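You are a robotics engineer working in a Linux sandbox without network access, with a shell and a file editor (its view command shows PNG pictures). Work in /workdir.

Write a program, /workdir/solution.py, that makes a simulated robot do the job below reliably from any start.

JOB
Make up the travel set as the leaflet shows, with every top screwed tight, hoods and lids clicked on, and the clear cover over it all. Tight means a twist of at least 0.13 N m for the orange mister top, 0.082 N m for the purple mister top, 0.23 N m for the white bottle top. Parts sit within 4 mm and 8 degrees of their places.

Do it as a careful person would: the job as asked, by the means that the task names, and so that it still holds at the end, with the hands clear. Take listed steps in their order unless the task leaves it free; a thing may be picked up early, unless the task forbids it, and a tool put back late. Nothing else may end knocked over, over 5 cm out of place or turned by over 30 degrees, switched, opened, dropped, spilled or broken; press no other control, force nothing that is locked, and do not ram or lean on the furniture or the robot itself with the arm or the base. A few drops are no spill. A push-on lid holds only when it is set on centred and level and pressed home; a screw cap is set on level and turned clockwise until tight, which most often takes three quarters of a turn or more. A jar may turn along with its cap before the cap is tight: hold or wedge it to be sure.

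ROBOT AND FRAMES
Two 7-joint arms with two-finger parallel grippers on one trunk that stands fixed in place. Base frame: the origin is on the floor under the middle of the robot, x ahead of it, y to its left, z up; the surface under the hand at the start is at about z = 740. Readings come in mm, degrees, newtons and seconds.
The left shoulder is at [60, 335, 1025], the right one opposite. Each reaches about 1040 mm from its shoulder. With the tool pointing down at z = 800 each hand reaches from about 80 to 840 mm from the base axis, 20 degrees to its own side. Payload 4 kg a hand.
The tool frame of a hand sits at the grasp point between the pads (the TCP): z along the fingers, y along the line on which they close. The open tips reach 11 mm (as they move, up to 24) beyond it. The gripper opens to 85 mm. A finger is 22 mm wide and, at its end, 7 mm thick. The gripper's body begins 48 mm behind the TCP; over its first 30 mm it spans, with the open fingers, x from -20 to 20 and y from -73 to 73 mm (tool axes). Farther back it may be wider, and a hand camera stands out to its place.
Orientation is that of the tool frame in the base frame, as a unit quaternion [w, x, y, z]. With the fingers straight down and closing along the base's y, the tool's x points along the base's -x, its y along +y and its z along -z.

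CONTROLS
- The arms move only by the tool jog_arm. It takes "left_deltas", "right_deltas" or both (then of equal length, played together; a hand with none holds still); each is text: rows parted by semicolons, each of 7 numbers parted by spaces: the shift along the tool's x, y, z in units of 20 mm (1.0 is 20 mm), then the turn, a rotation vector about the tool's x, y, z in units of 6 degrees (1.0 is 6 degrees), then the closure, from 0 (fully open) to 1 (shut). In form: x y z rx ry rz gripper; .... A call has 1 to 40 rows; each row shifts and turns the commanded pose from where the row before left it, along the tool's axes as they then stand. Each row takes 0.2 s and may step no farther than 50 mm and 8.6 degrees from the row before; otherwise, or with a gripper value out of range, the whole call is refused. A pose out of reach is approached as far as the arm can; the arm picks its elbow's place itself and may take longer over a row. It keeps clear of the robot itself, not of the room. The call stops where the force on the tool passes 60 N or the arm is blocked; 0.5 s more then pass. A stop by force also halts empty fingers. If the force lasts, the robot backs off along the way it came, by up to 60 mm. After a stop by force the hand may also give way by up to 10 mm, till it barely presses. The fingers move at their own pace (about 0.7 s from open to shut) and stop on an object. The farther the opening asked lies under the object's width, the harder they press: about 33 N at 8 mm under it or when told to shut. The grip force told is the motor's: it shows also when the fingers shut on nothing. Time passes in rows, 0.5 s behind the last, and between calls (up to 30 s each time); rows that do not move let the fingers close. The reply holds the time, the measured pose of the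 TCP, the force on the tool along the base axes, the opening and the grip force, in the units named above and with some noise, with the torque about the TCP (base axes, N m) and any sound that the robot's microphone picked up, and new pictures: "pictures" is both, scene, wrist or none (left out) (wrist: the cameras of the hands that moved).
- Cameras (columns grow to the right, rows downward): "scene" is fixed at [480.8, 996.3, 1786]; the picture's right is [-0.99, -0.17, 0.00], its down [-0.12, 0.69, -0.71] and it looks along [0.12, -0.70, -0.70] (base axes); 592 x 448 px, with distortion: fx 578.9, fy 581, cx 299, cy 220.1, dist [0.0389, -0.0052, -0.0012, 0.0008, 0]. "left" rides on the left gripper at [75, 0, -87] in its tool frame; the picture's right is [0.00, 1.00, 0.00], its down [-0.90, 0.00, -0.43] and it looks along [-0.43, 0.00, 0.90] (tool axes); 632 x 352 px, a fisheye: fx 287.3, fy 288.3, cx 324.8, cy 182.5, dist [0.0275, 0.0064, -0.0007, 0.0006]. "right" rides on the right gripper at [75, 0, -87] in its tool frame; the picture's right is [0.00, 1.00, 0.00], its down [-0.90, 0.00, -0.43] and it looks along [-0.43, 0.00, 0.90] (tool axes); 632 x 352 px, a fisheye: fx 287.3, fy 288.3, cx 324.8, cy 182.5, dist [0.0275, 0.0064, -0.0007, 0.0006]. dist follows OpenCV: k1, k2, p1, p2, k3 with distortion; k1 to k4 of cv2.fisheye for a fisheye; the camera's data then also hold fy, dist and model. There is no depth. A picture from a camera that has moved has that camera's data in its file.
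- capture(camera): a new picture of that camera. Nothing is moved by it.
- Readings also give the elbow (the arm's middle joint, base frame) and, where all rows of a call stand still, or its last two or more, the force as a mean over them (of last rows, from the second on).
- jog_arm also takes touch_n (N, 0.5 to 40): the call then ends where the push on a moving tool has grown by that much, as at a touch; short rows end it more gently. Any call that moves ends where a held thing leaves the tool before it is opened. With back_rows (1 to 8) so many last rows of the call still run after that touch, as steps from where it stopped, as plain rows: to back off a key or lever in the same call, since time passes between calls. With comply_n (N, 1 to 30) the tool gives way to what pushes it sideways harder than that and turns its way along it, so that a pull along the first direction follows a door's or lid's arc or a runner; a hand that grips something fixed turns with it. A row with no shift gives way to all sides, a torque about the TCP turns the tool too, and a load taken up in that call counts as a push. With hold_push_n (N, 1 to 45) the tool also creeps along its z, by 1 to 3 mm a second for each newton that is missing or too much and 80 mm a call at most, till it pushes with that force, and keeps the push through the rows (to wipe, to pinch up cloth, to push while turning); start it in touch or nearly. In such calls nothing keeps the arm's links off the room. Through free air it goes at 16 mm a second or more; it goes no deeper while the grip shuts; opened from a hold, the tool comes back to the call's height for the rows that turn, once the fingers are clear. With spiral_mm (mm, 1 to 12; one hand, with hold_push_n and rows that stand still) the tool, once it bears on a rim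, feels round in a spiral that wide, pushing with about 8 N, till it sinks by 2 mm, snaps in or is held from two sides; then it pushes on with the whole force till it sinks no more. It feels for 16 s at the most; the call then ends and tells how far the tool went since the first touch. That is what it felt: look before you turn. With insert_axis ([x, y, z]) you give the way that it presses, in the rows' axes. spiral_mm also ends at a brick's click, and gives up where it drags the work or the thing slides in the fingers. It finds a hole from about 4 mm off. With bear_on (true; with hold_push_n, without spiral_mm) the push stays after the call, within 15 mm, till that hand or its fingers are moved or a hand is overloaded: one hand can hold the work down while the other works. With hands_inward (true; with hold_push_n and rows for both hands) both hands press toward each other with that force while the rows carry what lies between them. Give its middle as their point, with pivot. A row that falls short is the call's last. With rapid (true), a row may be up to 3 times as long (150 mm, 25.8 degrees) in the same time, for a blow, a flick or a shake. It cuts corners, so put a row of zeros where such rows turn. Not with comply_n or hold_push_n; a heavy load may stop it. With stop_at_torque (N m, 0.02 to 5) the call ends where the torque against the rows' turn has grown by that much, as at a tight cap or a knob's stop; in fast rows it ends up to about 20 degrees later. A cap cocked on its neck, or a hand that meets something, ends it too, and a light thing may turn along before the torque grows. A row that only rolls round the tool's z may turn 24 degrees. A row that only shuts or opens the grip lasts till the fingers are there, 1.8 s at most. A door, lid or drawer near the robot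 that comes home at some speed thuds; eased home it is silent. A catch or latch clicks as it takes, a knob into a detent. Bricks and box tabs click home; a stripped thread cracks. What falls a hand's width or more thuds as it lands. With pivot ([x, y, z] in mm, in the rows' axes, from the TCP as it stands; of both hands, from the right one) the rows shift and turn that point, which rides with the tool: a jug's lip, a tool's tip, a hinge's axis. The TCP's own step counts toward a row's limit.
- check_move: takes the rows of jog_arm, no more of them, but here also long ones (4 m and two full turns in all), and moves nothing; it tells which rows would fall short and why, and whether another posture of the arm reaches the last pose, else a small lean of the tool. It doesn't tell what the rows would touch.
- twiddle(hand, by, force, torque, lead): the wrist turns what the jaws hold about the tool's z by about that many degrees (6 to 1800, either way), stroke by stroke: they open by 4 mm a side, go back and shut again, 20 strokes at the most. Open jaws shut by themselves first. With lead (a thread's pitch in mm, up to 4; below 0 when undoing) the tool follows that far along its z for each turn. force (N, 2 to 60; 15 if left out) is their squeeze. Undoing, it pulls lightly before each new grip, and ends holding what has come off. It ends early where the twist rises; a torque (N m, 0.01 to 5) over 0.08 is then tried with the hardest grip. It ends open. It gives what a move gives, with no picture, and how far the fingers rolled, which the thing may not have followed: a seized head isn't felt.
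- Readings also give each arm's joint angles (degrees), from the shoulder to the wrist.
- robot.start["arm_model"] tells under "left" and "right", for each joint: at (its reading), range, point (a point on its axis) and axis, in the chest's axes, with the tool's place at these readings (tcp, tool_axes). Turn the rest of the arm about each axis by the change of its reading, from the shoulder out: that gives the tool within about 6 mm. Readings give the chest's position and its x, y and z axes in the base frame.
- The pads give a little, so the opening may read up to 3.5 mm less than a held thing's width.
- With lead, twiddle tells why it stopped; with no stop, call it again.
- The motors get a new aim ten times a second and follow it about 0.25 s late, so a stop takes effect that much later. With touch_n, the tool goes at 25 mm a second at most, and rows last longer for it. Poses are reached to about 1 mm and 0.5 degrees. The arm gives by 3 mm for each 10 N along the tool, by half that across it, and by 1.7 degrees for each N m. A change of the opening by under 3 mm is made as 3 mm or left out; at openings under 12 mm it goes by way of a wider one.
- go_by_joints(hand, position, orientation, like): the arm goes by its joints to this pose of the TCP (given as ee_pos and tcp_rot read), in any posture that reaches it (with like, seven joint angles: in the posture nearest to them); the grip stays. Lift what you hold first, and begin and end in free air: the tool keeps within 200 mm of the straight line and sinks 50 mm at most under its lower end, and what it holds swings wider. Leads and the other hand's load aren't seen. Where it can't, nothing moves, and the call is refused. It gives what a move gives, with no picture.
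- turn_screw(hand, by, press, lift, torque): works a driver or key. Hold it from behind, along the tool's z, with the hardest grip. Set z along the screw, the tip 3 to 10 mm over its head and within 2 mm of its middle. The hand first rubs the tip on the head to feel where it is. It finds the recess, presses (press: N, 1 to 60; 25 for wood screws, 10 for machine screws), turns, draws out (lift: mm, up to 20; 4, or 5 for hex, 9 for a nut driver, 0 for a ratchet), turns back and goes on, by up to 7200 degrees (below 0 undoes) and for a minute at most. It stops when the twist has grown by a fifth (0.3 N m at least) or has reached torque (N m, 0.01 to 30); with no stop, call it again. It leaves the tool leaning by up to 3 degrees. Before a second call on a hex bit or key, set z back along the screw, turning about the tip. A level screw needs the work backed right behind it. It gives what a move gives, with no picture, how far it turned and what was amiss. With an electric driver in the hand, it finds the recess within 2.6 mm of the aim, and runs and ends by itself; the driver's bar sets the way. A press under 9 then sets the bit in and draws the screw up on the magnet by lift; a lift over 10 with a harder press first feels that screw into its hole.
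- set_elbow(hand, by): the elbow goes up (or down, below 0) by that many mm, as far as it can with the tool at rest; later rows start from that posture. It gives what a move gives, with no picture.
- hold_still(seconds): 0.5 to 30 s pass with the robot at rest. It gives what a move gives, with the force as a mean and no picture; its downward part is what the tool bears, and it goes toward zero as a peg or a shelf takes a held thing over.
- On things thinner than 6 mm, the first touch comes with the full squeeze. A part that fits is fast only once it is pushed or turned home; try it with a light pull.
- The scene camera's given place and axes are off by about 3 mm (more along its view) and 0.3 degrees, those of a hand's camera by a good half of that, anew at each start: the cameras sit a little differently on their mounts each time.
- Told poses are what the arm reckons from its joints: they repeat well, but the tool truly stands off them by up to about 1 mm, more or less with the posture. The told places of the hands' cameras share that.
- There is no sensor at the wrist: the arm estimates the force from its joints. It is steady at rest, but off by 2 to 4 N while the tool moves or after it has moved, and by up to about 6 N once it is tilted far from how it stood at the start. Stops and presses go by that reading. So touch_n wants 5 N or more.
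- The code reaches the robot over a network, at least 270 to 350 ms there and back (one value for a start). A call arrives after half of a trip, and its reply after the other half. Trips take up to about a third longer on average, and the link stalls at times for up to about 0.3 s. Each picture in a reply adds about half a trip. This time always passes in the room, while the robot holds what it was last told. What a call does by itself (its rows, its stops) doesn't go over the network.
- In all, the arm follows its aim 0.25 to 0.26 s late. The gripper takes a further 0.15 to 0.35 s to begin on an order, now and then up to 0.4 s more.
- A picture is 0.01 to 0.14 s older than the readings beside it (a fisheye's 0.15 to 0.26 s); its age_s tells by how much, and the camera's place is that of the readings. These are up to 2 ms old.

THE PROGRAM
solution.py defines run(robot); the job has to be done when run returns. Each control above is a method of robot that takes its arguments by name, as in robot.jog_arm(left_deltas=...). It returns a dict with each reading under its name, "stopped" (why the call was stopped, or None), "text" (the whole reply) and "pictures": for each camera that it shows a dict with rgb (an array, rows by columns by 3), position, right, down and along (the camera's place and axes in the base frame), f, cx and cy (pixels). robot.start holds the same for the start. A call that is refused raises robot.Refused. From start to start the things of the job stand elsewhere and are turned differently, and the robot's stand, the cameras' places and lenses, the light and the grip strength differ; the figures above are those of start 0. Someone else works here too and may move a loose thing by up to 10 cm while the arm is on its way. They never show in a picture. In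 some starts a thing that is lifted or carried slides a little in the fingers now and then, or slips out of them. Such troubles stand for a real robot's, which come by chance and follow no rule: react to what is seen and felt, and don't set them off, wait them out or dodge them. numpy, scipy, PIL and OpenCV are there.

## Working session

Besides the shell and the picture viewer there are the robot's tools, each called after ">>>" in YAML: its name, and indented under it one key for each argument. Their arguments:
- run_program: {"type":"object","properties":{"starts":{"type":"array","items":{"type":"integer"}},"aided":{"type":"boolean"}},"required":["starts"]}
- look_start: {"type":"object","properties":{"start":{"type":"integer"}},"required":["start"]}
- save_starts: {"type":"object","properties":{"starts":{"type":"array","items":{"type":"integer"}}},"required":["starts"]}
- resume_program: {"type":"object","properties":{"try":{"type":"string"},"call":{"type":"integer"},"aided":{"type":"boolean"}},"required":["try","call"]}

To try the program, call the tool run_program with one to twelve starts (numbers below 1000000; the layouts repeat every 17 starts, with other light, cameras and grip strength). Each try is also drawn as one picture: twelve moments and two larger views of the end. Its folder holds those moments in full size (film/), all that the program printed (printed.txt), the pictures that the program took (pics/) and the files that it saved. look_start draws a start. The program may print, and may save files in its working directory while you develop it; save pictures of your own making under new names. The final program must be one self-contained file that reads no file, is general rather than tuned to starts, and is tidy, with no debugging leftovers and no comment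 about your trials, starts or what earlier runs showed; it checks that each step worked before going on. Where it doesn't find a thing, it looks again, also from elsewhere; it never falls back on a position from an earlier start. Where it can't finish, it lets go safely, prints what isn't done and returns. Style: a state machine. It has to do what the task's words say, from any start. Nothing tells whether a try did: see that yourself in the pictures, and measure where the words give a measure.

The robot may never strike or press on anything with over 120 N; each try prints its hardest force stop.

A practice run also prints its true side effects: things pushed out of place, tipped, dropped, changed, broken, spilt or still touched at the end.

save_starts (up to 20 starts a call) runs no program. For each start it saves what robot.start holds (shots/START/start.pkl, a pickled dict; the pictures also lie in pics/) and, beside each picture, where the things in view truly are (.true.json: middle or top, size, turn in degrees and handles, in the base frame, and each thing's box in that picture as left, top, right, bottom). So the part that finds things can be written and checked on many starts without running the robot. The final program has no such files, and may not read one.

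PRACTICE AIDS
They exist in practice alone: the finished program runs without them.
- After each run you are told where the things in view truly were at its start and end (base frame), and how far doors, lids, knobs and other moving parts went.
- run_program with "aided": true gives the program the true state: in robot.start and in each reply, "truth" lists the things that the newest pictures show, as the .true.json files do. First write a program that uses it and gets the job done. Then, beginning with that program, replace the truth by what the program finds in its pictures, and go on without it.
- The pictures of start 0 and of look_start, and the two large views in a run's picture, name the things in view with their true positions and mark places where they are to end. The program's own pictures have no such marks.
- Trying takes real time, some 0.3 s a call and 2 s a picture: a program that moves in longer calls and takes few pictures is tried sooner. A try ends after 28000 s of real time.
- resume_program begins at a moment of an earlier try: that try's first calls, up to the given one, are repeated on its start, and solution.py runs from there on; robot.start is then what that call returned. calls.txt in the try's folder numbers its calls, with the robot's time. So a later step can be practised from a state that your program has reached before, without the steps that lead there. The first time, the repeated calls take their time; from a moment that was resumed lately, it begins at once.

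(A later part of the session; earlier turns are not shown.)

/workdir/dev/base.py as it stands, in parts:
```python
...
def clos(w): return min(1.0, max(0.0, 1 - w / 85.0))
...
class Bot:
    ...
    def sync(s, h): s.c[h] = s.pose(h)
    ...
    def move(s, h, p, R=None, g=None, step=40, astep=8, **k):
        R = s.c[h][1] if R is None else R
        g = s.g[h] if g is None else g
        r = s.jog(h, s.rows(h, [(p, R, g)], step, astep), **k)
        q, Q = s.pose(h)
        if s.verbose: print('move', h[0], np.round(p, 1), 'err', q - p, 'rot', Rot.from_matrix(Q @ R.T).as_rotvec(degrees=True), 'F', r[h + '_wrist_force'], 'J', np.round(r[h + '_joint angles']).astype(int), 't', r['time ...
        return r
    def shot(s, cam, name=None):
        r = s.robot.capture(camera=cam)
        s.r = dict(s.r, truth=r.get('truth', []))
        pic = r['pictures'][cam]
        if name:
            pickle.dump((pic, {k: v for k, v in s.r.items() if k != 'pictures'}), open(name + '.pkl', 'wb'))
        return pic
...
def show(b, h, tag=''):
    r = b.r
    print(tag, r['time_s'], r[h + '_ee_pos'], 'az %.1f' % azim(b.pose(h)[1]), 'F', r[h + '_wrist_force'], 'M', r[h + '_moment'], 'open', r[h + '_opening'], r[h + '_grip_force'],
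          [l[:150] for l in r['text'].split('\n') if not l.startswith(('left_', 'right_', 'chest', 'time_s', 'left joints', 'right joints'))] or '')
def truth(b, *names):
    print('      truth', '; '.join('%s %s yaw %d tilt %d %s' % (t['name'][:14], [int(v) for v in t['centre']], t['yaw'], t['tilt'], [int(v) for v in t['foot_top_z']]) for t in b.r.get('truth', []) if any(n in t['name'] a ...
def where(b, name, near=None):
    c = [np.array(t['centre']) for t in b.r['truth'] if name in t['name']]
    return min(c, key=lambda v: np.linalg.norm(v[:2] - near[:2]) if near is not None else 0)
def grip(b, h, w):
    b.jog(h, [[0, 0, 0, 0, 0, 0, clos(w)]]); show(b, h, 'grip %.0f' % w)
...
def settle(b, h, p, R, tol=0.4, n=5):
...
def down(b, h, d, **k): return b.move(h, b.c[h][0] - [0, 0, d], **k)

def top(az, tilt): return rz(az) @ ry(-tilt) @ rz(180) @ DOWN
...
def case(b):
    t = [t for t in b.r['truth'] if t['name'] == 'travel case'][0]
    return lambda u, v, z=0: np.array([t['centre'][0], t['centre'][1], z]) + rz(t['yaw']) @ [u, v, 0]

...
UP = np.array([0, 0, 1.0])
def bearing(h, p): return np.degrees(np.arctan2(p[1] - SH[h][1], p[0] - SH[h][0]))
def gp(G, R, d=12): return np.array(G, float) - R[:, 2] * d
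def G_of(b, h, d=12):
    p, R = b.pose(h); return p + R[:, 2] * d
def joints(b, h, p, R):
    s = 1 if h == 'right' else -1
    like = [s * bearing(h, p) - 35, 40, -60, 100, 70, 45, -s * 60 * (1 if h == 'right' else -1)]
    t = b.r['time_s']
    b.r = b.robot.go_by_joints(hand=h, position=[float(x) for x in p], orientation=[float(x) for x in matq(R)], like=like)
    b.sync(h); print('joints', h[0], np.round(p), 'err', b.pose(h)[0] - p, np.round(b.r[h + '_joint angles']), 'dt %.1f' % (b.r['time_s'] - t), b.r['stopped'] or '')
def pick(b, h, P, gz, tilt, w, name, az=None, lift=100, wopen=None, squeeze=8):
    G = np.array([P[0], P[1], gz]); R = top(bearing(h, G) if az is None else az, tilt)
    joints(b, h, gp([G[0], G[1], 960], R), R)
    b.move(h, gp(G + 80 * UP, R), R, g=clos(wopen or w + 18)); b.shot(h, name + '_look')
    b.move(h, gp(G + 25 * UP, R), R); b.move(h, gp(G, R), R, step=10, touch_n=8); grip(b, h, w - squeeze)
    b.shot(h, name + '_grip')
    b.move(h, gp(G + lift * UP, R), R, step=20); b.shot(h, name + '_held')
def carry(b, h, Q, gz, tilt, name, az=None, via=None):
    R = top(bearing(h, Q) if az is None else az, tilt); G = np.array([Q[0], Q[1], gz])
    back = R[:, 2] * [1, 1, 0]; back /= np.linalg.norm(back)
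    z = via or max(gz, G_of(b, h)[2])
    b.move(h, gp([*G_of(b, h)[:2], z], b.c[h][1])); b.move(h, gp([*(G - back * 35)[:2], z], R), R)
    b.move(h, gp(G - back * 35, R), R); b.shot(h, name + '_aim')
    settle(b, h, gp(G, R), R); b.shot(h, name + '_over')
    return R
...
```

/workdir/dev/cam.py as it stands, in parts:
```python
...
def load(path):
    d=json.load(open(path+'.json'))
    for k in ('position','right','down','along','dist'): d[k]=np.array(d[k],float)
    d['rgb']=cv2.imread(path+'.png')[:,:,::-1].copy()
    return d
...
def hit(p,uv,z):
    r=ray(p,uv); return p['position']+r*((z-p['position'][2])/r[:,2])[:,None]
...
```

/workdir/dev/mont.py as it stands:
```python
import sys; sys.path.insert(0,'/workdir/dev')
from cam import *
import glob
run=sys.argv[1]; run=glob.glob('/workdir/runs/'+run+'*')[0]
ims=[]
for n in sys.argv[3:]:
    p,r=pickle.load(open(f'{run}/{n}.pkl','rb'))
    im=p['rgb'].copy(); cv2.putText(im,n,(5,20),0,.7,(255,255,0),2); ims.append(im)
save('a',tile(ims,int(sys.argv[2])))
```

```bash
cd /workdir; cat $(ls -d runs/* | tail -1)/printed.txt | grep -v '^move.*t [0-9.]* $' | cut -c1-230 | sed 's/mister //g' | head -70
```

```text
grip 40 322.2 [770.0, 146.4, 849.0] az -145.5 F [0.3, 1.5, -2.6] M [-0.02, -0.17, 0.01] open 40.3 0.2 
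joints r [ 789. -193.  970.] err [-0.08  0.15  0.19] [-10.  47. -42.  72.  50.  39. -32.] dt 4.4 
grip 16 335.2 [788.7, -193.1, 845.6] az -169.1 F [2.1, 2.4, 1.2] M [-0.28, 0.09, -0.11] open 24.1 31.9 
      truth purple  [796, -193, 892] yaw -114 tilt 0 [839, 945]
settle 3 [-0.07 -0.23  0.29]
      truth bottle [775, 150, 793] yaw 144 tilt 0 [748, 838]; bottle [769, 92, 793] yaw -64 tilt 0 [748, 838]; purple  [769, 92, 895] yaw -94 tilt 0 [842, 948]
settle 4 [0.13 0.17 0.79]
      truth bottle [775, 150, 793] yaw 144 tilt 0 [748, 838]; bottle [769, 92, 793] yaw -64 tilt 0 [748, 838]; purple  [769, 92, 826] yaw -94 tilt 0 [773, 879]
move r [762.8  88.6 844.2] err [ 1.22  0.59 19.62] rot [ 0.12 -0.08 -0.18] F [2.7, 2.8, -0.4] J [ 15  63 -40  58  57  37 -31] t 361.6 stopped in row 11 (right hand): the force on the tool changed by as mu
      truth bottle [775, 150, 793] yaw 144 tilt 0 [748, 838]; bottle [769, 92, 793] yaw -64 tilt 0 [748, 839]; purple  [770, 93, 821] yaw -94 tilt 0 [768, 875]
grip 36 363.6 [763.7, 88.5, 863.1] az -148.8 F [2.5, 1.3, -2.3] M [0.06, 0.15, 0.21] open 36.0 0.1 
      truth bottle [775, 150, 793] yaw 144 tilt 0 [748, 838]; bottle [769, 92, 793] yaw -64 tilt 0 [748, 838]; purple  [767, 90, 820] yaw -94 tilt 10 [765, 875]
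rel 30 top [767.0, 90.0] 875.0 tilt 10 bottle [769.0, 92.0] yaw -64
stroke e [-0.66 -0.71 -0.81] [ 1.41 -1.14 -6.95] F [4.2, 1.8, 0.5] M -0.24 24.1 [ 46  65  14  48  26  43 -66] rel 109 top [772.0, 88.0] 867.0 tilt 5 bottle [770.0, 89.0] yaw -59 
stroke e [-0.83 -1.97  0.93] [-0.65  0.15 -1.2 ] F [-1.6, 0.6, 6.9] M 0.09 24.1 [ 52  66  29  48   6  42 -55] rel 184 top [768.0, 90.0] 865.0 tilt 1 bottle [767.0, 90.0] yaw -57 
stroke e [-0.49 -2.62  1.51] [-1.11 -0.34 -0.96] F [-2.3, 0.7, 7.8] M 0.01 24.1 [ 52  66  31  49   4  42 -54] rel 256 top [767.0, 90.0] 864.0 tilt 1 bottle [767.0, 90.0] yaw -61 
stroke e [-0.06 -3.7   1.5 ] [-0.66 -0.79 -0.3 ] F [-3.7, 0.1, 5.7] M 0.04 24.1 [ 52  66  33  48   2  42 -54] rel 328 top [768.0, 89.0] 864.0 tilt 2 bottle [767.0, 90.0] yaw -66 
   !! short by [-0.54 -4.4   2.21] []
stroke e [-0.48 -4.44  2.19] [ 1.96 -0.79  1.2 ] F [-1.8, -2.4, 10.0] M -0.04 24.1 [ 53  67  34  48   0  42 -53] rel 40 top [770.0, 89.0] 864.0 tilt 5 bottle [769.0, 90.0] yaw -70 
stroke e [ 0.58 -0.64  1.18] [ 1.21 -0.58 -1.15] F [-0.7, -0.1, 8.1] M -0.01 24.1 [ 53  67  34  49   1  42 -53] rel 112 top [768.0, 90.0] 862.0 tilt 2 bottle [768.0, 90.0] yaw -74 
stroke e [ 0.87 -1.23  0.61] [ 1.62 -1.27  0.98] F [0.5, 1.1, 8.7] M -0.19 24.4 [ 53  67  35  48  -1  42 -52] rel 124 top [768.0, 89.0] 862.0 tilt 2 bottle [768.0, 90.0] yaw -139 
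stroke e [ 0.71 -0.83  2.09] [ 3.76 -0.21  0.59] F [-1.0, -2.1, 15.4] M 0.03 24.1 [ 54  68  38  49  -4  41 -52] rel 137 top [770.0, 90.0] 863.0 tilt 4 bottle [769.0, 90.0] yaw 158 
stroke e [ 0.77 -1.59  2.07] [ 6.11 -0.16 -0.48] F [-1.6, -2.9, 26.9] M 0.16 24.1 [ 56  69  42  50  -9  40 -49] rel 137 top [771.0, 90.0] 864.0 tilt 7 bottle [769.0, 90.0] yaw 83 
joints r [ 645. -306.  969.] err [ 0.08  0.26 -0.66] [-39.  36. -62. 107.  76.  34. -64.] dt 6.2 
grip 17 484.1 [645.5, -307.9, 769.3] az -176.9 F [1.0, -0.4, 0.9] M [0.04, 0.34, 0.3] open 21.4 18.8 
      truth orange  [651, -307, 903] yaw -90 tilt 0 [891, 915]
settle 4 [ 0.59 -0.09  0.24]
      truth orange  [768, 150, 809] yaw 75 tilt 0 [756, 862]; orange  [769, 150, 881] yaw -58 tilt 0 [869, 893]
      truth orange  [768, 150, 809] yaw 75 tilt 0 [756, 862]; orange  [769, 150, 855] yaw -58 tilt 1 [843, 867]
 505.5 [763.3, 146.8, 871.7] az -145.6 F [0.8, -1.8, 8.0] M [0.26, 0.12, 0.27] open 21.4 18.7 
      truth orange  [768, 150, 809] yaw 75 tilt 1 [755, 862]; orange  [769, 150, 855] yaw -58 tilt 1 [842, 867]
 506.6 [763.9, 147.0, 871.0] az -145.4 F [-1.1, -2.5, 9.6] M [0.21, 0.08, 0.3] open 21.4 18.5 ['heard: snap']
      truth orange  [769, 150, 809] yaw 75 tilt 1 [755, 862]; orange  [769, 151, 854] yaw -58 tilt 0 [842, 866]
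 507.6 [763.8, 147.1, 870.8] az -145.5 F [-0.3, -1.5, 12.4] M [0.27, 0.07, 0.31] open 21.4 18.7 
      truth orange  [769, 150, 809] yaw 75 tilt 1 [755, 862]; orange  [769, 151, 854] yaw -58 tilt 0 [842, 866]
 508.7 [764.2, 147.3, 870.7] az -145.6 F [-1.3, -1.9, 16.3] M [0.24, 0.1, 0.31] open 21.4 18.8 
      truth orange  [769, 151, 808] yaw 75 tilt 2 [755, 862]; orange  [770, 151, 854] yaw -59 tilt 0 [842, 866]
 509.8 [764.6, 148.0, 870.5] az -145.6 F [-2.4, -2.9, 21.0] M [0.35, -0.02, 0.27] open 21.4 18.9 
      truth orange  [769, 151, 809] yaw 74 tilt 2 [755, 862]; orange  [770, 152, 854] yaw -59 tilt 1 [842, 866]
 510.9 [765.4, 148.4, 869.7] az -145.5 F [-2.7, -1.7, 22.0] M [0.22, -0.19, 0.2] open 21.4 19.2 
      truth orange  [769, 151, 809] yaw 74 tilt 2 [755, 862]; orange  [771, 152, 854] yaw -59 tilt 3 [841, 866]
 511.9 [765.8, 148.6, 866.1] az -145.6 F [-2.4, 0.0, 23.1] M [-0.03, -0.08, 0.01] open 21.4 18.7 
      truth orange  [769, 151, 809] yaw 74 tilt 3 [755, 862]; orange  [771, 152, 854] yaw -60 tilt 3 [841, 866]
 513.0 [765.9, 148.7, 866.0] az -145.6 F [-3.3, -0.6, 26.5] M [-0.06, -0.04, 0.01] open 21.4 19.1 
      truth orange  [769, 151, 809] yaw 74 tilt 3 [755, 862]; orange  [771, 152, 854] yaw -60 tilt 3 [841, 866]
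grip 40 515.5 [761.5, 146.7, 866.3] az -145.5 F [0.5, 0.3, -1.2] M [0.17, 0.01, 0.15] open 39.6 0.2 
      truth orange  [766, 149, 809] yaw 72 tilt 0 [756, 862]; orange  [766, 149, 854] yaw -62 tilt 0 [842, 866]
joints r [ 574. -367.  969.] err [ 0.27 -0.75  0.24] [-50.  25. -60. 119.  75.  24. -68.] dt 4.9 
grip 17 529.5 [573.6, -366.2, 768.5] az 176.8 F [0.4, 1.4, -1.7] M [-0.17, -0.07, 0.08] open 21.1 18.9 
      truth purple  [580, -366, 901] yaw -70 tilt 0 [889, 913]
settle 4 [-0.65  0.13  0.14]
      truth purple  [762, 89, 809] yaw -56 tilt 0 [756, 862]; purple  [762, 89, 881] yaw -36 tilt 0 [869, 893]
move r [757.8  84.5 867.7] err [-1.22  1.99  3.68] rot [ 0.06 -0.08  0.07] F [1.3, -0.2, 0.9] J [  9  67 -57  62  79  43 -42] t 551.4 stopped in row 10 (right hand): the force on the tool changed by as mu
      truth purple  [762, 89, 809] yaw -56 tilt 1 [756, 862]; purple  [763, 90, 855] yaw -36 tilt 0 [843, 867]
 553.0 [757.1, 85.7, 871.0] az -149.2 F [0.6, 0.8, 4.0] M [-0.06, 0.12, 0.27] open 21.1 19.0 
      truth purple  [763, 89, 808] yaw -56 tilt 0 [755, 862]; purple  [763, 89, 855] yaw -36 tilt 0 [843, 867]
 554.0 [756.6, 85.6, 870.0] az -149.3 F [0.7, 0.9, 6.4] M [-0.07, 0.1, 0.2] open 21.1 19.2 ['heard: snap']
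      truth purple  [763, 89, 808] yaw -56 tilt 0 [755, 861]; purple  [763, 89, 854] yaw -36 tilt 1 [842, 866]
 555.1 [757.1, 86.0, 869.9] az -149.3 F [0.0, -0.5, 11.2] M [-0.1, 0.22, 0.21] open 21.1 18.8 
      truth purple  [763, 89, 808] yaw -56 tilt 0 [755, 861]; purple  [763, 90, 854] yaw -36 tilt 1 [841, 866]
 556.2 [757.6, 86.4, 869.8] az -149.2 F [-0.7, -0.6, 14.9] M [-0.09, 0.24, 0.21] open 21.1 19.2 
      truth purple  [764, 90, 808] yaw -57 tilt 1 [755, 861]; purple  [764, 90, 854] yaw -36 tilt 0 [841, 866]
 557.2 [757.7, 87.0, 869.4] az -149.2 F [-0.8, -0.7, 18.3] M [-0.07, 0.21, 0.22] open 21.1 19.2 
      truth purple  [764, 90, 808] yaw -57 tilt 1 [755, 861]; purple  [764, 91, 853] yaw -36 tilt 0 [841, 865]
 558.3 [758.1, 87.3, 869.1] az -149.1 F [-0.6, 0.3, 21.7] M [-0.17, 0.17, 0.12] open 21.1 19.6 
      truth purple  [764, 90, 808] yaw -57 tilt 1 [755, 861]; purple  [765, 91, 853] yaw -37 tilt 0 [841, 866]
 559.4 [758.7, 87.7, 868.2] az -149.1 F [-1.6, 0.2, 24.5] M [-0.11, -0.03, 0.14] open 21.1 19.5 
      truth purple  [764, 91, 808] yaw -57 tilt 1 [755, 862]; purple  [765, 91, 853] yaw -38 tilt 2 [841, 866]
 560.5 [759.0, 88.3, 866.1] az -149.1 F [-1.9, -1.0, 26.4] M [0.05, -0.07, 0.17] open 21.1 19.7 
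      truth purple  [764, 91, 808] yaw -58 tilt 2 [755, 862]; purple  [765, 92, 853] yaw -40 tilt 2 [841, 866]
```

```bash
cd /workdir; cat > /tmp/t.py <<'E'
import sys; sys.path.insert(0,'dev')
from cam import *
p,r=pickle.load(open('runs/020_start0/p_aim.pkl','rb'))
from scipy import ndimage as ni
im=p['rgb'].astype(float); m=(im[...,1]-im[...,0]>30)&(im[...,2]-im[...,0]>30)&(abs(im[...,2]-im[...,1])<20)
l,n=ni.label(ni.binary_opening(m,iterations=3))
for i in range(1,n+1):
    y,x=ni.center_of_mass(l==i); print((l==i).sum(),hit(p,[[x,y]],746))
p,r=pickle.load(open('runs/004_start0/m0.pkl','rb')); print(hit(p,[[916-632,410-352],[828-632,449-352]],762))
p,r=pickle.load(open('runs/004_start0/h1.pkl','rb')); print(hit(p,[[1820-1264,790-704],[1745-1264,857-704],[1622-1264,897-704]],762))
E
python3 /tmp/t.py; tail -1 runs/020*/calls.txt; python3 dev/mont.py 020 3 o_done p_aim p_on p_free p_done oh_look oh_grip oh_held oh_aim oh_on oh_done ph_aim
```

```text
46 [[1120.47909368   65.48405082  746.        ]]
80 [[1203.44384612  -41.2633551   746.        ]]
43 [[1102.30019703   32.62592976  746.        ]]
838 [[736.8702989  279.11245444 746.        ]]
733 [[643.0363184  292.81397723 746.        ]]
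[[ 570.7492133  -241.84639152  762.        ]
 [ 596.69810152 -315.94982729  762.        ]]
[[ 522.59039853 -195.50586868  762.        ]
 [ 569.64042021 -245.7091016   762.        ]
 [ 596.40221574 -320.67743594  762.        ]]
327 565.4 s capture
```

View /workdir/v/a.png

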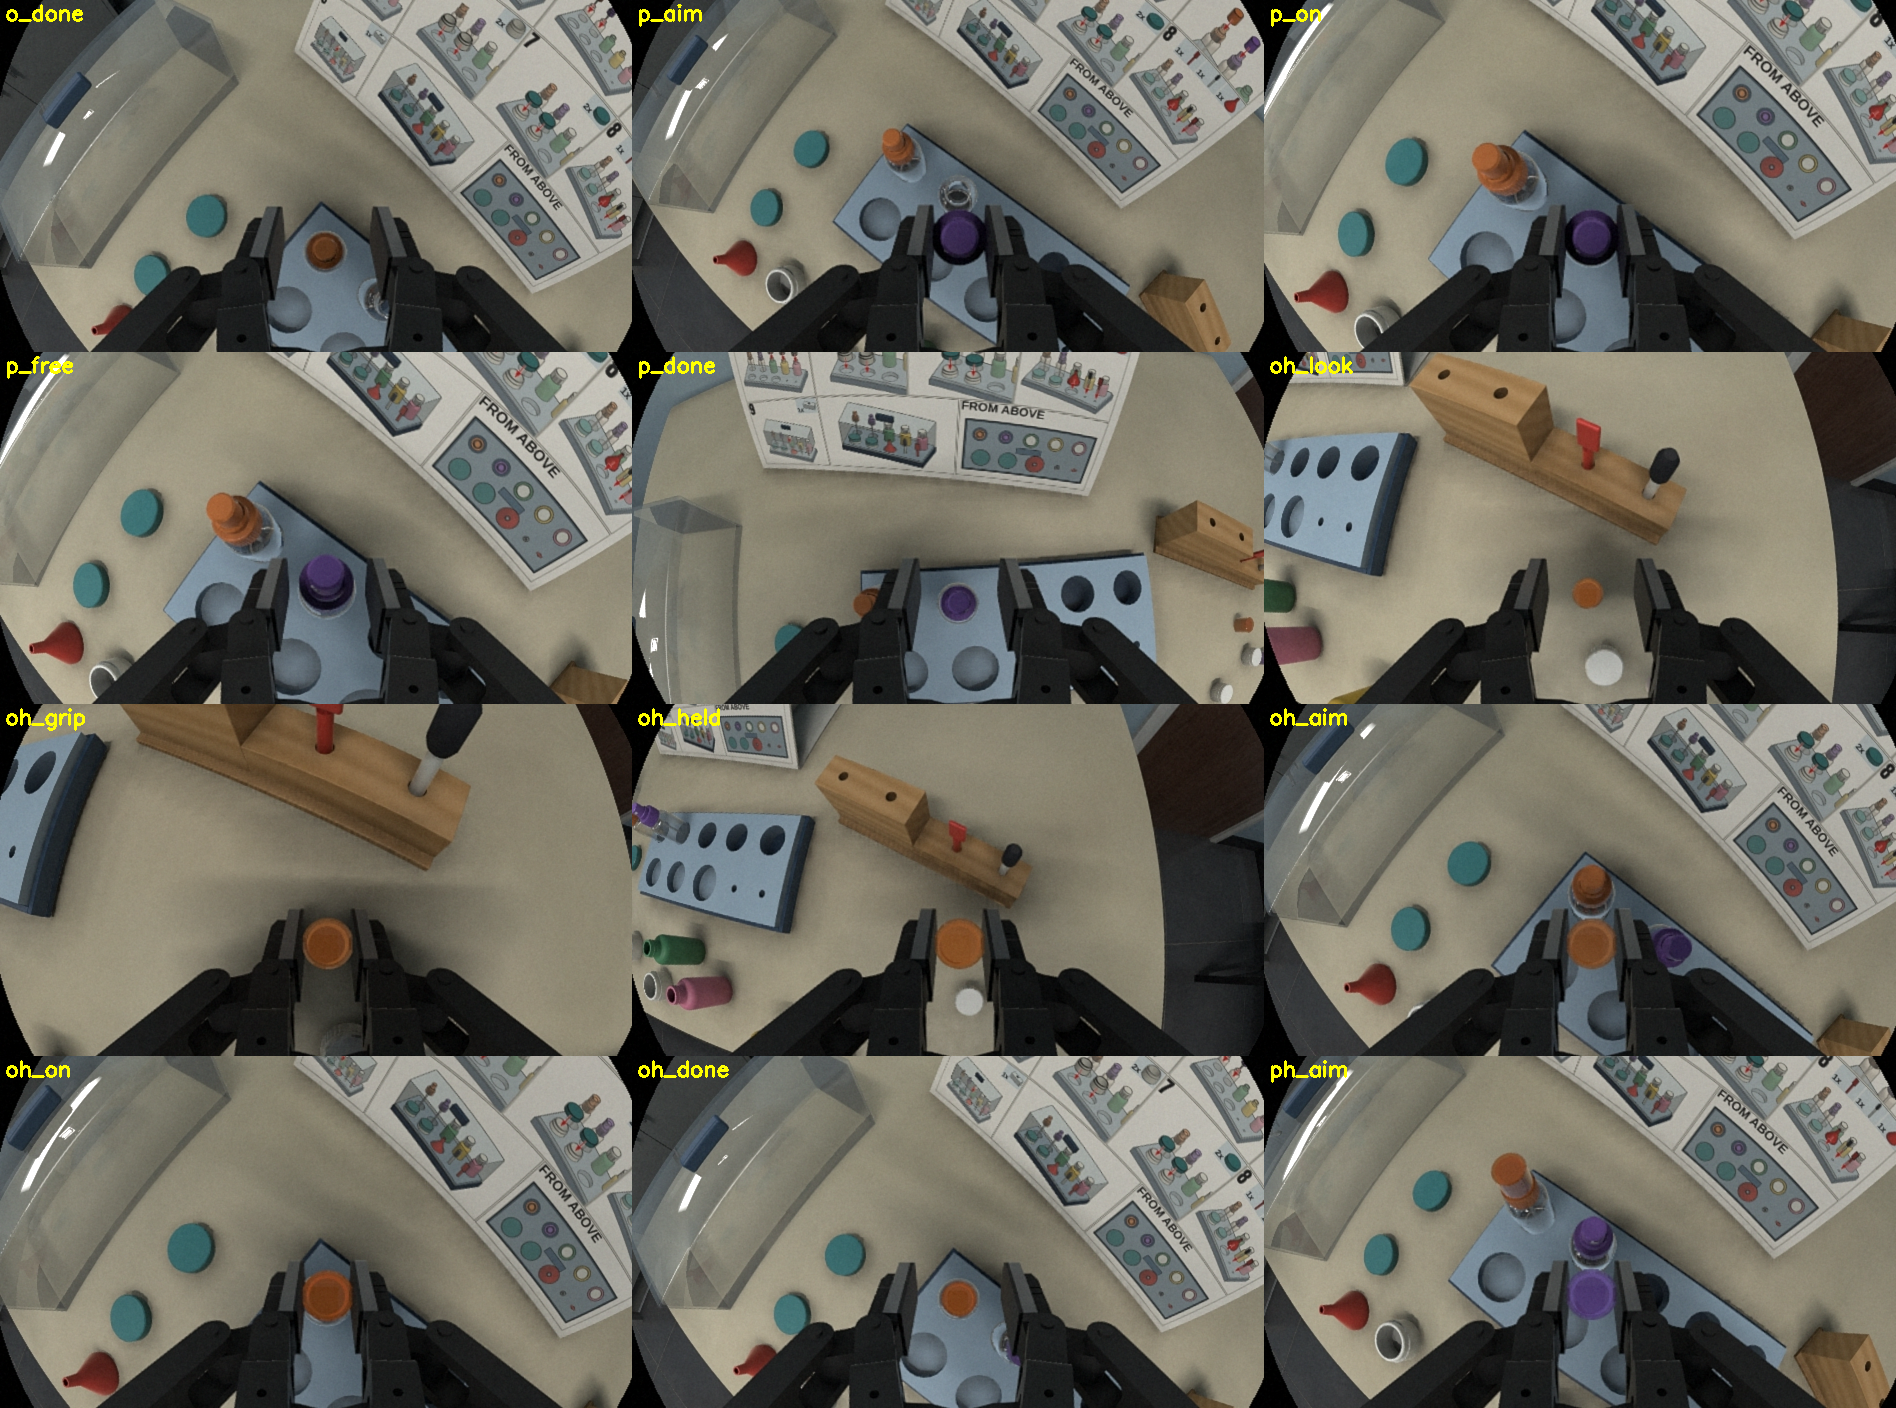

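```bash
cd /workdir; cat >> dev/base.py <<'E'
def ray(p,uv):
    K=np.array([[p['f'],0,p['cx']],[0,p['fy'],p['cy']],[0,0,1]])
    x=np.array(uv,float).reshape(-1,1,2)
    n=cv2.fisheye.undistortPoints(x,K,np.array(p['dist'],float))[:,0]
    r=np.array(p['right'])*n[:,:1]+np.array(p['down'])*n[:,1:]+np.array(p['along'])
    return r/np.linalg.norm(r,axis=1,keepdims=True)
def hit(p,uv,z):
    r=ray(p,uv); return np.array(p['position'])+r*((z-p['position'][2])/r[:,2])[:,None]
def blob(p, test, z, near):
    from scipy import ndimage as ni
    m = ni.binary_fill_holes(ni.binary_opening(test(p['rgb'].astype(float) + 1), iterations=2)); l, n = ni.label(m); out = []
    for i in range(1, n + 1):
        y, x = np.nonzero(l == i)
        if len(x) > 150:
            P = hit(p, np.stack([x, y], 1), z); out.append(np.append(cv2.minEnclosingCircle(P[:, :2].astype(np.float32))[0], z))
    return min(out, key=lambda q: np.linalg.norm(q[:2] - near[:2]))
E
cat > dev/e13.py <<'E'
teal = lambda im: (im[..., 1] > 1.5 * im[..., 0]) & (im[..., 2] > 1.5 * im[..., 0]) & (im[..., 2] < 1.25 * im[..., 1]) & (im[..., 1] > 35)
white = lambda im: (im[..., 2] > .93 * im[..., 0]) & (im[..., 2] < 1.1 * im[..., 0]) & (im[..., 1] > 90)
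def run(robot):
    b = Bot(robot); h = 'right'
    joints(b, h, [400, -450, 1050], top(-20, 10)); h = 'left'
    pots = sorted([np.array(t['centre']) for t in b.r['truth'] if t['name'] == 'cream pot'], key=lambda p: -p[1])
    for i, P in enumerate(pots):
        n = 'pot%d' % i
        pick(b, h, P, 766, 25, 43, n, lift=60); truth(b, 'cream pot')
        off = where(b, 'cream pot', G_of(b, h)) - G_of(b, h); Q = case(b)((-112, -46)[i], -30.5)
        R = carry(b, h, Q - off, 804, 25, n); truth(b, 'cream pot', 'travel case')
        down(b, h, 30, step=3, touch_n=6); truth(b, 'cream pot', 'travel case')
        grip(b, h, 55); down(b, h, -90); b.shot(h, n + '_done'); truth(b, 'cream pot', 'travel case')
    for i, P in enumerate(([643, 293, 0], [737, 279, 0])):
        n = 'lid%d' % i
        R = top(bearing(h, P), 25); joints(b, h, gp([P[0], P[1], 900], R), R); b.move(h, gp([P[0], P[1], 830], R), R, g=clos(62))
        P = blob(b.shot(h, n + '_pre'), teal, 750, np.array(P)); print('lid', P)
        pick(b, h, P, 757, 25, 44, n, lift=70, wopen=62)
        off = blob(b.shot(h), teal, G_of(b, h)[2] - 7, G_of(b, h)) - G_of(b, h); print('off', off)
        Q = where(b, 'cream pot', case(b)((-112, -46)[i], -30.5))
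        R = carry(b, h, Q - off, 815, 25, n)
        down(b, h, 30, step=3, touch_n=6); truth(b, 'cream pot', 'travel case'); b.shot(h, n + '_on'); print(G_of(b, h))
        b.verbose = False
        for k in range(10):
            b.move(h, b.c[h][0] - [0, 0, 3], pictures='none'); show(b, h)
            if 'heard' in b.r['text']: break
        b.move(h, b.c[h][0] + [0, 0, 3 * k + 3]); b.verbose = True
        grip(b, h, 56); down(b, h, -60); b.sync(h); b.shot(h, n + '_done'); truth(b, 'cream pot', 'travel case')
    P = where(b, 'funnel'); n = 'fun'
    pick(b, h, P, 792, 25, 10, n, lift=60, wopen=35); truth(b, 'funnel')
    off = where(b, 'funnel') - G_of(b, h); Q = case(b)(22, -30.5)
    R = carry(b, h, Q - off, 830, 25, n, via=900); truth(b, 'funnel', 'travel case')
    down(b, h, 30, step=3, touch_n=6); truth(b, 'funnel', 'travel case')
    grip(b, h, 30); down(b, h, -90); b.shot(h, n + '_done'); truth(b, 'funnel', 'travel case')
    joints(b, h, [400, 450, 1050], top(20, 10)); h = 'right'
    for name, n, gz, w, u in (('dropper', 'dr', 816, 14, 80), ('spatula', 'sp', 814, 4, 125)):
        P = where(b, name); t = [t for t in b.r['truth'] if name in t['name']][0]
        az = t['yaw'] + 90
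        pick(b, h, P, gz, 28, 16 if n == 'sp' else w, n, lift=60, az=az if n == 'sp' else None); truth(b, name)
        off = where(b, name) - G_of(b, h); Q = case(b)(u, -30.5)
        az = [t for t in b.r['truth'] if t['name'] == 'travel case'][0]['yaw'] + 90
        R = carry(b, h, Q - off, gz + 28, 28, n, az=az if n == 'sp' else None, via=930); truth(b, name, 'travel case'); print(Q)
        down(b, h, 30, step=2, touch_n=5); truth(b, name, 'travel case'); b.shot(h, n + '_on')
        grip(b, h, 28); down(b, h, -90); b.shot(h, n + '_done'); truth(b, name, 'travel case')
E
cat dev/base.py dev/e13.py > solution.py
```

```text
(no output)
```

>>> resume_program:
  try: "020_start0"
  call: 327
  aided: true

```text
start 0: the program ran to its end; ended at 824 s after 196 calls; force stops 0; side effects: none; picture: runs/021_start0/film.png
truly, at the start (base frame, mm): travel case middle [733.0, 34.0, 755.0], turned -96.0 degrees; mister bottle middle [632.0, -172.0, 785.0], turned -102.0 degrees; mister bottle middle [641.0, -237.0, 785.0], turned -86.0 degrees; green squeeze bottle middle [606.0, 38.0, 783.0], turned -95.0 degrees; yellow squeeze bottle middle [536.0, -132.0, 783.0], turned -110.0 degrees; pink squeeze bottle middle [565.0, -18.0, 783.0], turned -95.0 degrees; cream pot middle [584.0, 211.0, 755.0], turned -81.0 degrees; cream pot middle [543.0, 115.0, 755.0], turned -74.0 degrees; travel funnel middle [563.0, 290.0, 767.0], turned -107.0 degrees; dropper middle [725.0, -347.0, 788.0], turned -114.0 degrees; cream spatula middle [746.0, -301.0, 785.0], turned -114.0 degrees; case cover middle [734.0, 432.0, 806.0], turned -3.0 degrees; orange mister top middle [773.0, -242.0, 803.0], turned -114.0 degrees; orange mister hood middle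 [652.0, -306.0, 752.0], turned -89.0 degrees; purple mister top middle [796.0, -192.0, 803.0], turned -114.0 degrees; purple mister hood middle [581.0, -367.0, 752.0], turned -70.0 degrees
truly, at the end (base frame, mm): travel case middle [726.0, 32.0, 755.0], turned -93.0 degrees; mister bottle middle [763.0, 150.0, 793.0], turned 144.0 degrees; mister bottle middle [759.0, 90.0, 793.0], turned 78.0 degrees; green squeeze bottle middle [606.0, 38.0, 783.0], turned -95.0 degrees; yellow squeeze bottle middle [536.0, -132.0, 783.0], turned -110.0 degrees; pink squeeze bottle middle [565.0, -18.0, 783.0], turned -95.0 degrees; cream pot middle [701.0, 145.0, 773.0], turned -85.0 degrees; cream pot middle [697.0, 81.0, 773.0], turned -70.0 degrees; travel funnel middle [694.0, 13.0, 790.0], turned -137.0 degrees; dropper middle [690.0, -46.0, 790.0], turned -89.0 degrees; cream spatula middle [562.0, -98.0, 744.0], turned -118.0 degrees; case cover middle [734.0, 432.0, 806.0], turned -3.0 degrees; orange mister top middle [763.0, 150.0, 809.0], turned 74.0 degrees; orange mister hood middle [763.0, 150.0, 854.0], turned -60.0 degrees; purple mister top middle [759.0, 90.0, 809.0], turned -59.0 degrees; purple mister hood middle [759.0, 90.0, 854.0], turned -41.0 degrees
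 tilt 0 [740, 770]; dropper [690, -46, 791] yaw -89 tilt 0 [748, 833]
grip 28 791.0 [684.6, -47.8, 828.1] az -155.4 F [1.5, -0.2, 0.7] M [-0.03, 0.28, 0.4] open 27.7 0.0 
move r [684.6 -47.9 918. ] err [ 0.4 -0.2 -0.1] rot [ 0.03  0.01 -0.11] F [1.1, -0.9, -2.3] J [ -4  53 -59  79  65  50 -42] t 792.5 
      truth travel case [726, 32, 755] yaw -93 tilt 0 [740, 770]; dropper [690, -46, 790] yaw -89 tilt 0 [748, 833]
joints r [ 741. -299.  971.] err [-0.45  0.41  0.2 ] [ -7.  42. -32.  71.  47.  55. -60.] dt 2.8 
move r [ 740.9 -298.7  904.6] err [-0.05 -0.89 -0.4 ] rot [ 0.03 -0.05 -0.02] F [-0.2, 2.1, -0.1] J [ -5  46 -27  77  50  47 -66] t 797.1 
move r [ 740.9 -298.7  849.6] err [ 0.95 -0.39 -0.6 ] rot [ 0.03 -0.05 -0.02] F [0.0, 1.5, 0.4] J [ -3  49 -23  80  54  40 -71] t 798.9 
move r [ 740.9 -298.7  824.6] err [ 0.45 -0.89 -0.9 ] rot [ 0.03 -0.05 -0.02] F [-0.6, 1.1, 1.0] J [ -3  51 -22  81  57  38 -75] t 800.8 
grip 8 803.0 [741.5, -299.4, 824.2] az 156.0 F [-0.6, 1.2, 0.9] M [-0.01, 0.02, 0.24] open 15.8 28.8 
move r [ 740.9 -298.7  884.6] err [ 0.25 -1.09  0.3 ] rot [-0.03  0.08 -0.16] F [0.7, 0.3, -1.9] J [ -4  47 -25  78  51  44 -68] t 805.0 
      truth cream spatula [745, -301, 845] yaw -114 tilt 0 [806, 884]
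move r [ 741.1 -299.8  940.6] err [-0.08 -0.38  0.3 ] rot [ 0.08  0.05 -0.14] F [0.5, 1.5, 0.7] J [ -6  44 -30  74  48  52 -62] t 806.8 
move r [649.6 -90.2 940.6] err [ 0.45 -1.38 -1.1 ] rot [-0.03 -0.13 -0.2 ] F [1.6, -0.3, 0.1] J [ 10  39 -33  85  52  48 -68] t 808.9 
move r [649.6 -90.2 852.6] err [ 0.45 -0.88 -1.  ] rot [-0.11  0.1   0.14] F [1.0, 2.5, 0.8] J [ 12  45 -27  91  62  38 -79] t 810.5 
settle 4 [0.3  0.95 0.2 ]
      truth travel case [726, 32, 755] yaw -93 tilt 0 [740, 770]; cream spatula [690, -92, 814] yaw -94 tilt 0 [775, 853]
[689.   -91.23   0.  ]
move r [684.5 -91.  823.8] err [ 0.67 -0.64 24.46] rot [-0.43  0.18 -0.17] F [0.3, 2.4, 1.3] J [ 12  49 -28  84  59  40 -73] t 819.9 stopped in row 5 (right hand): the force on the tool changed by as muc
      truth travel case [726, 32, 755] yaw -93 tilt 0 [740, 770]; cream spatula [690, -92, 809] yaw -94 tilt 0 [770, 848]
grip 28 822.0 [685.3, -91.5, 848.3] az 176.7 F [0.5, 2.5, 0.9] M [-0.27, 0.19, 0.0] open 28.1 0.0 
move r [685.2 -91.6 938.3] err [-0.5 -0.2  0.5] rot [ 0.08 -0.22  0.14] F [1.4, 1.3, -0.1] J [  9  42 -33  78  51  50 -63] t 823.4 
      truth travel case [726, 32, 755] yaw -93 tilt 0 [740, 770]; cream spatula [562, -98, 744] yaw -118 tilt 90 [738, 750]
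```

```bash
cd /workdir; cat $(ls -d runs/* | tail -1)/printed.txt | grep -v '^move.*t [0-9.]* $' | grep -v '^joints\|^settle' | cut -c1-200 | sed 's/mister //g;s/travel //g;s/cream //g' | head -70
```

```text
grip 35 582.1 [579.9, 211.6, 777.6] az 166.7 F [2.3, 0.0, 2.3] M [-0.12, 0.19, -0.16] open 42.2 25.6 
      truth pot [583, 210, 814] yaw -81 tilt 0 [799, 829]; pot [543, 115, 755] yaw -74 tilt 0 [740, 770]
      truth case [727, 32, 755] yaw -94 tilt 0 [740, 770]; pot [705, 146, 792] yaw -84 tilt 1 [776, 807]; pot [543, 115, 755] yaw -74 tilt 0 [740, 770]
move l [700.4 147.5 783.6] err [ 1.04 -0.74 21.44] rot [-0.16 -0.43 -0.08] F [1.1, -0.1, -0.3] J [ -9  58 -48  85  71  39 -50] t 597.1 stopped in row 6 (left hand): the force on the tool changed by as
      truth case [727, 32, 755] yaw -94 tilt 0 [740, 770]; pot [705, 146, 782] yaw -84 tilt 1 [767, 798]; pot [543, 115, 755] yaw -74 tilt 0 [740, 770]
grip 55 598.6 [701.4, 146.8, 805.4] az 163.7 F [0.5, 0.1, -0.1] M [-0.08, -0.01, -0.04] open 55.4 0.0 
      truth case [727, 32, 755] yaw -94 tilt 0 [740, 770]; pot [704, 146, 773] yaw -87 tilt 0 [758, 788]; pot [543, 115, 755] yaw -74 tilt 0 [740, 770]
grip 35 610.0 [538.1, 115.7, 776.2] az 155.4 F [0.2, 0.9, -0.3] M [-0.15, 0.05, 0.08] open 41.9 25.2 
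      truth pot [704, 146, 773] yaw -87 tilt 0 [758, 788]; pot [542, 114, 814] yaw -74 tilt 0 [799, 829]
      truth case [727, 32, 755] yaw -94 tilt 0 [740, 770]; pot [704, 146, 773] yaw -87 tilt 0 [758, 788]; pot [701, 80, 793] yaw -71 tilt 0 [778, 808]
move l [696.   82.5 786.1] err [-0.42 -1.31  8.52] rot [-0.23  0.04 -0.02] F [1.6, 0.1, 0.3] J [ -3  61 -47  82  70  39 -48] t 625.5 stopped in row 9 (left hand): the force on the tool changed by as m
      truth case [727, 32, 755] yaw -94 tilt 0 [740, 770]; pot [704, 146, 773] yaw -87 tilt 0 [758, 788]; pot [700, 80, 773] yaw -71 tilt 0 [758, 789]
grip 55 627.0 [695.7, 81.3, 794.6] az 158.0 F [1.8, 0.1, -0.3] M [-0.25, 0.25, -0.05] open 55.1 0.1 
      truth case [727, 32, 755] yaw -94 tilt 0 [740, 770]; pot [704, 146, 773] yaw -87 tilt 0 [758, 788]; pot [700, 80, 773] yaw -70 tilt 0 [758, 788]
lid [642.17 289.87 750.  ]
grip 36 644.2 [636.0, 291.2, 768.3] az 175.6 F [2.4, 0.4, -0.7] M [-0.08, 0.29, 0.06] open 45.2 32.3 
off [ 0.51 -0.68 -7.  ]
move l [699.6 147.7 796.6] err [-0.46  0.18 13.17] rot [ 0.2   0.07 -0.06] F [1.5, 0.1, -0.3] J [-12  61 -55  86  76  45 -52] t 663.9 stopped in row 9 (left hand): the force on the tool changed by as 
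      truth case [727, 32, 755] yaw -94 tilt 0 [740, 770]; pot [703, 147, 773] yaw -84 tilt 0 [758, 788]; pot [700, 80, 773] yaw -70 tilt 0 [758, 788]
[703.94 146.48 798.91]
 665.5 [699.2, 148.2, 809.6] az 163.8 F [2.3, -1.0, 2.4] M [-0.16, 0.04, 0.06] open 45.2 32.5 
 666.5 [699.4, 148.1, 809.4] az 164.0 F [1.5, 0.3, 6.1] M [-0.16, 0.14, 0.06] open 45.2 32.8 
 667.6 [699.6, 147.6, 809.2] az 163.9 F [0.7, 0.0, 10.0] M [-0.16, 0.14, 0.08] open 45.2 32.3 
 668.9 [700.0, 147.4, 809.1] az 163.9 F [-1.2, 0.9, 14.6] M [-0.18, 0.13, 0.06] open 45.2 32.6 
 669.9 [700.5, 147.1, 809.0] az 163.8 F [-1.6, 1.7, 18.4] M [-0.19, 0.09, 0.07] open 45.2 32.4 
 671.0 [700.9, 147.0, 808.8] az 164.0 F [-1.4, 1.4, 21.7] M [-0.17, 0.09, 0.09] open 45.2 32.3 
 672.0 [701.6, 146.7, 807.9] az 164.0 F [-1.1, 1.1, 23.4] M [-0.18, 0.21, 0.1] open 45.2 32.6 
 673.1 [701.7, 146.6, 802.4] az 164.0 F [-0.5, 0.9, 20.9] M [-0.24, 0.16, 0.04] open 45.2 32.5 ['heard: snap']
grip 56 675.6 [697.7, 148.7, 809.7] az 163.9 F [2.1, -0.1, -1.6] M [0.01, 0.19, -0.24] open 56.1 0.0 
      truth case [725, 32, 755] yaw -93 tilt 0 [740, 770]; pot [701, 145, 773] yaw -85 tilt 0 [758, 788]; pot [698, 80, 773] yaw -70 tilt 0 [758, 788]
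lid [734.92 275.84 750.  ]
grip 36 690.6 [729.6, 277.4, 766.8] az 175.0 F [2.4, 0.9, -1.2] M [-0.18, 0.19, -0.11] open 45.2 32.2 
off [-13.6    0.44  -7.  ]
move l [706.8  80.8 796.9] err [ 0.52  0.86 17.79] rot [ 0.33 -0.07 -0.12] F [2.1, -0.2, -1.0] J [ -4  61 -51  79  70  43 -45] t 707.7 stopped in row 7 (left hand): the force on the tool changed by as
      truth case [725, 32, 755] yaw -93 tilt 0 [740, 770]; pot [701, 145, 773] yaw -85 tilt 0 [758, 788]; pot [698, 79, 773] yaw -70 tilt 0 [758, 788]
[712.09  79.84 803.86]
 709.5 [707.0, 81.7, 814.5] az 158.2 F [2.7, 0.0, 1.3] M [-0.07, 0.17, -0.08] open 45.2 32.8 
 710.6 [707.5, 81.1, 814.1] az 158.2 F [1.5, 0.4, 6.4] M [-0.06, 0.25, -0.12] open 45.2 32.2 
 711.8 [708.0, 80.9, 813.8] az 158.3 F [0.6, 0.1, 9.0] M [-0.18, 0.27, -0.14] open 45.2 32.7 
 712.9 [709.0, 80.8, 811.8] az 158.2 F [1.4, 0.6, 11.9] M [-0.35, 0.4, -0.22] open 45.2 32.9 
 713.9 [709.4, 80.3, 811.0] az 158.3 F [2.7, 0.4, 13.3] M [-0.32, 0.37, -0.13] open 45.2 33.2 
 715.0 [708.7, 79.6, 806.7] az 158.3 F [0.8, 0.1, 10.7] M [-0.21, 0.12, -0.14] open 45.2 32.6 
 716.1 [708.9, 79.4, 806.8] az 158.3 F [0.4, 0.8, 14.2] M [-0.26, 0.22, -0.2] open 45.2 32.6 
 717.1 [709.3, 78.9, 806.6] az 158.2 F [-0.1, 0.9, 18.1] M [-0.3, 0.22, -0.21] open 45.2 32.7 
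 718.2 [709.6, 78.5, 806.3] az 158.2 F [-2.4, 1.3, 22.2] M [-0.3, 0.18, -0.19] open 45.2 32.5 
 719.3 [709.4, 78.6, 805.6] az 158.2 F [-2.3, 1.7, 25.6] M [-0.38, 0.26, -0.19] open 45.2 32.8 
grip 56 721.8 [706.2, 82.0, 814.4] az 158.3 F [1.2, 0.9, -0.7] M [-0.34, 0.01, -0.2] open 56.1 0.0 
      truth case [725, 32, 755] yaw -93 tilt 0 [740, 770]; pot [701, 146, 773] yaw -85 tilt 0 [758, 788]; pot [697, 81, 773] yaw -70 tilt 0 [758, 788]
grip 2 733.3 [556.3, 290.6, 802.2] az 174.8 F [2.6, 0.1, -0.1] M [-0.29, 0.33, 0.13] open 11.2 25.4 
      truth funnel [564, 289, 828] yaw -108 tilt 0 [801, 855]
      truth case [725, 32, 755] yaw -93 tilt 0 [740, 770]; funnel [693, 11, 806] yaw -129 tilt 1 [778, 833]
move l [687.8  14.8 812.4] err [-1.57 -0.19 19.  ] rot [0.01 0.49 0.11] F [2.2, 0.7, -0.1] J [  2  61 -52  76  67  46 -43] t 751.9 stopped in row 6 (left hand): the force on the tool changed by as muc
      truth case [725, 32, 755] yaw -93 tilt 0 [740, 770]; funnel [693, 11, 796] yaw -130 tilt 2 [768, 824]
grip 30 753.4 [686.4, 14.7, 831.5] az 153.2 F [1.7, 0.9, -0.4] M [0.03, 0.01, -0.28] open 30.0 0.0 
      truth case [725, 32, 755] yaw -93 tilt 0 [740, 770]; funnel [694, 13, 790] yaw -137 tilt 17 [755, 826]
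grip 6 771.7 [719.0, -347.0, 826.3] az 178.9 F [0.1, 1.4, -0.6] M [-0.05, 0.01, 0.22] open 13.9 28.1 
      truth dropper [726, -347, 849] yaw -114 tilt 0 [806, 891]
      truth case [725, 32, 755] yaw -93 tilt 0 [740, 770]; dropper [691, -45, 816] yaw -89 tilt 0 [774, 859]
[690.35 -46.29   0.  ]
move r [684.1 -48.2 824. ] err [0.5  0.25 4.04] rot [ 0.03 -0.01 -0.01] F [1.4, -0.2, 1.0] J [ -2  59 -52  84  75  41 -52] t 788.9 stopped in row 15 (right hand): the force on the tool changed by as m
      truth case [726, 32, 755] yaw -93 tilt 0 [740, 770]; dropper [690, -46, 791] yaw -89 tilt 0 [748, 833]
grip 28 791.0 [684.6, -47.8, 828.1] az -155.4 F [1.5, -0.2, 0.7] M [-0.03, 0.28, 0.4] open 27.7 0.0 
      truth case [726, 32, 755] yaw -93 tilt 0 [740, 770]; dropper [690, -46, 790] yaw -89 tilt 0 [748, 833]
grip 8 803.0 [741.5, -299.4, 824.2] az 156.0 F [-0.6, 1.2, 0.9] M [-0.01, 0.02, 0.24] open 15.8 28.8 
      truth spatula [745, -301, 845] yaw -114 tilt 0 [806, 884]
      truth case [726, 32, 755] yaw -93 tilt 0 [740, 770]; spatula [690, -92, 814] yaw -94 tilt 0 [775, 853]
[689.   -91.23   0.  ]
move r [684.5 -91.  823.8] err [ 0.67 -0.64 24.46] rot [-0.43  0.18 -0.17] F [0.3, 2.4, 1.3] J [ 12  49 -28  84  59  40 -73] t 819.9 stopped in row 5 (right hand): the force on the tool changed by as 
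      truth case [726, 32, 755] yaw -93 tilt 0 [740, 770]; spatula [690, -92, 809] yaw -94 tilt 0 [770, 848]
grip 28 822.0 [685.3, -91.5, 848.3] az 176.7 F [0.5, 2.5, 0.9] M [-0.27, 0.19, 0.0] open 28.1 0.0 
```

```bash
cd /workdir; cat > dev/e13.py <<'E'
def run(robot):
    b = Bot(robot); h = 'right'
    joints(b, h, [400, -450, 1050], top(-20, 10)); h = 'left'
    T = lambda n: [t for t in b.r['truth'] if t['name'] == n][0]
    P = np.array(T('case cover')['centre']); az = T('case cover')['yaw']; tilt = 50
    R = top(az, 25); joints(b, h, gp([P[0] - 20, P[1], 1000], R), R); b.shot(h, 'cv_pre')
    G = np.array([P[0], P[1], 870]); R = top(az, tilt)
    b.move(h, gp(G + 70 * UP, R), R, g=clos(45)); b.shot(h, 'cv_look')
    b.move(h, gp(G + 20 * UP, R), R); b.move(h, gp(G, R), R, step=10, touch_n=8); grip(b, h, 4); b.shot(h, 'cv_grip'); truth(b, 'case cover')
    b.move(h, gp(G + 135 * UP, R), R, step=20); show(b, h); b.shot(h, 'cv_held'); truth(b, 'case cover')
    Q = np.array(T('travel case')['centre']); az2 = T('travel case')['yaw']; R = top(az2, tilt)
    b.move(h, gp([(P[0] + Q[0]) / 2 - 60, (P[1] + Q[1]) / 2, 1005], top((az + az2) / 2, tilt)), top((az + az2) / 2, tilt), step=25, astep=5)
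    b.move(h, gp([Q[0], Q[1], 1005], R), R, step=25, astep=5); truth(b, 'case cover', 'travel case'); b.shot(h, 'cv_over')
    off = np.array(T('case cover')['centre']) - G_of(b, h); Q = Q - off
    settle(b, h, gp([Q[0], Q[1], 1005], R), R); truth(b, 'case cover', 'travel case')
    down(b, h, 95, step=8, touch_n=7); settle(b, h, gp([Q[0], Q[1], 906], R), R); b.shot(h, 'cv_near'); truth(b, 'case cover', 'travel case')
    down(b, h, 25, step=2, touch_n=8); truth(b, 'case cover', 'travel case'); b.shot(h, 'cv_on')
    grip(b, h, 40); down(b, h, -70); b.shot(h, 'cv_done'); truth(b, 'case cover', 'travel case')
E
cat dev/base.py dev/e13.py > solution.py;  tail -1 runs/021*/calls.txt
```

```text
523 823.8 s capture
```

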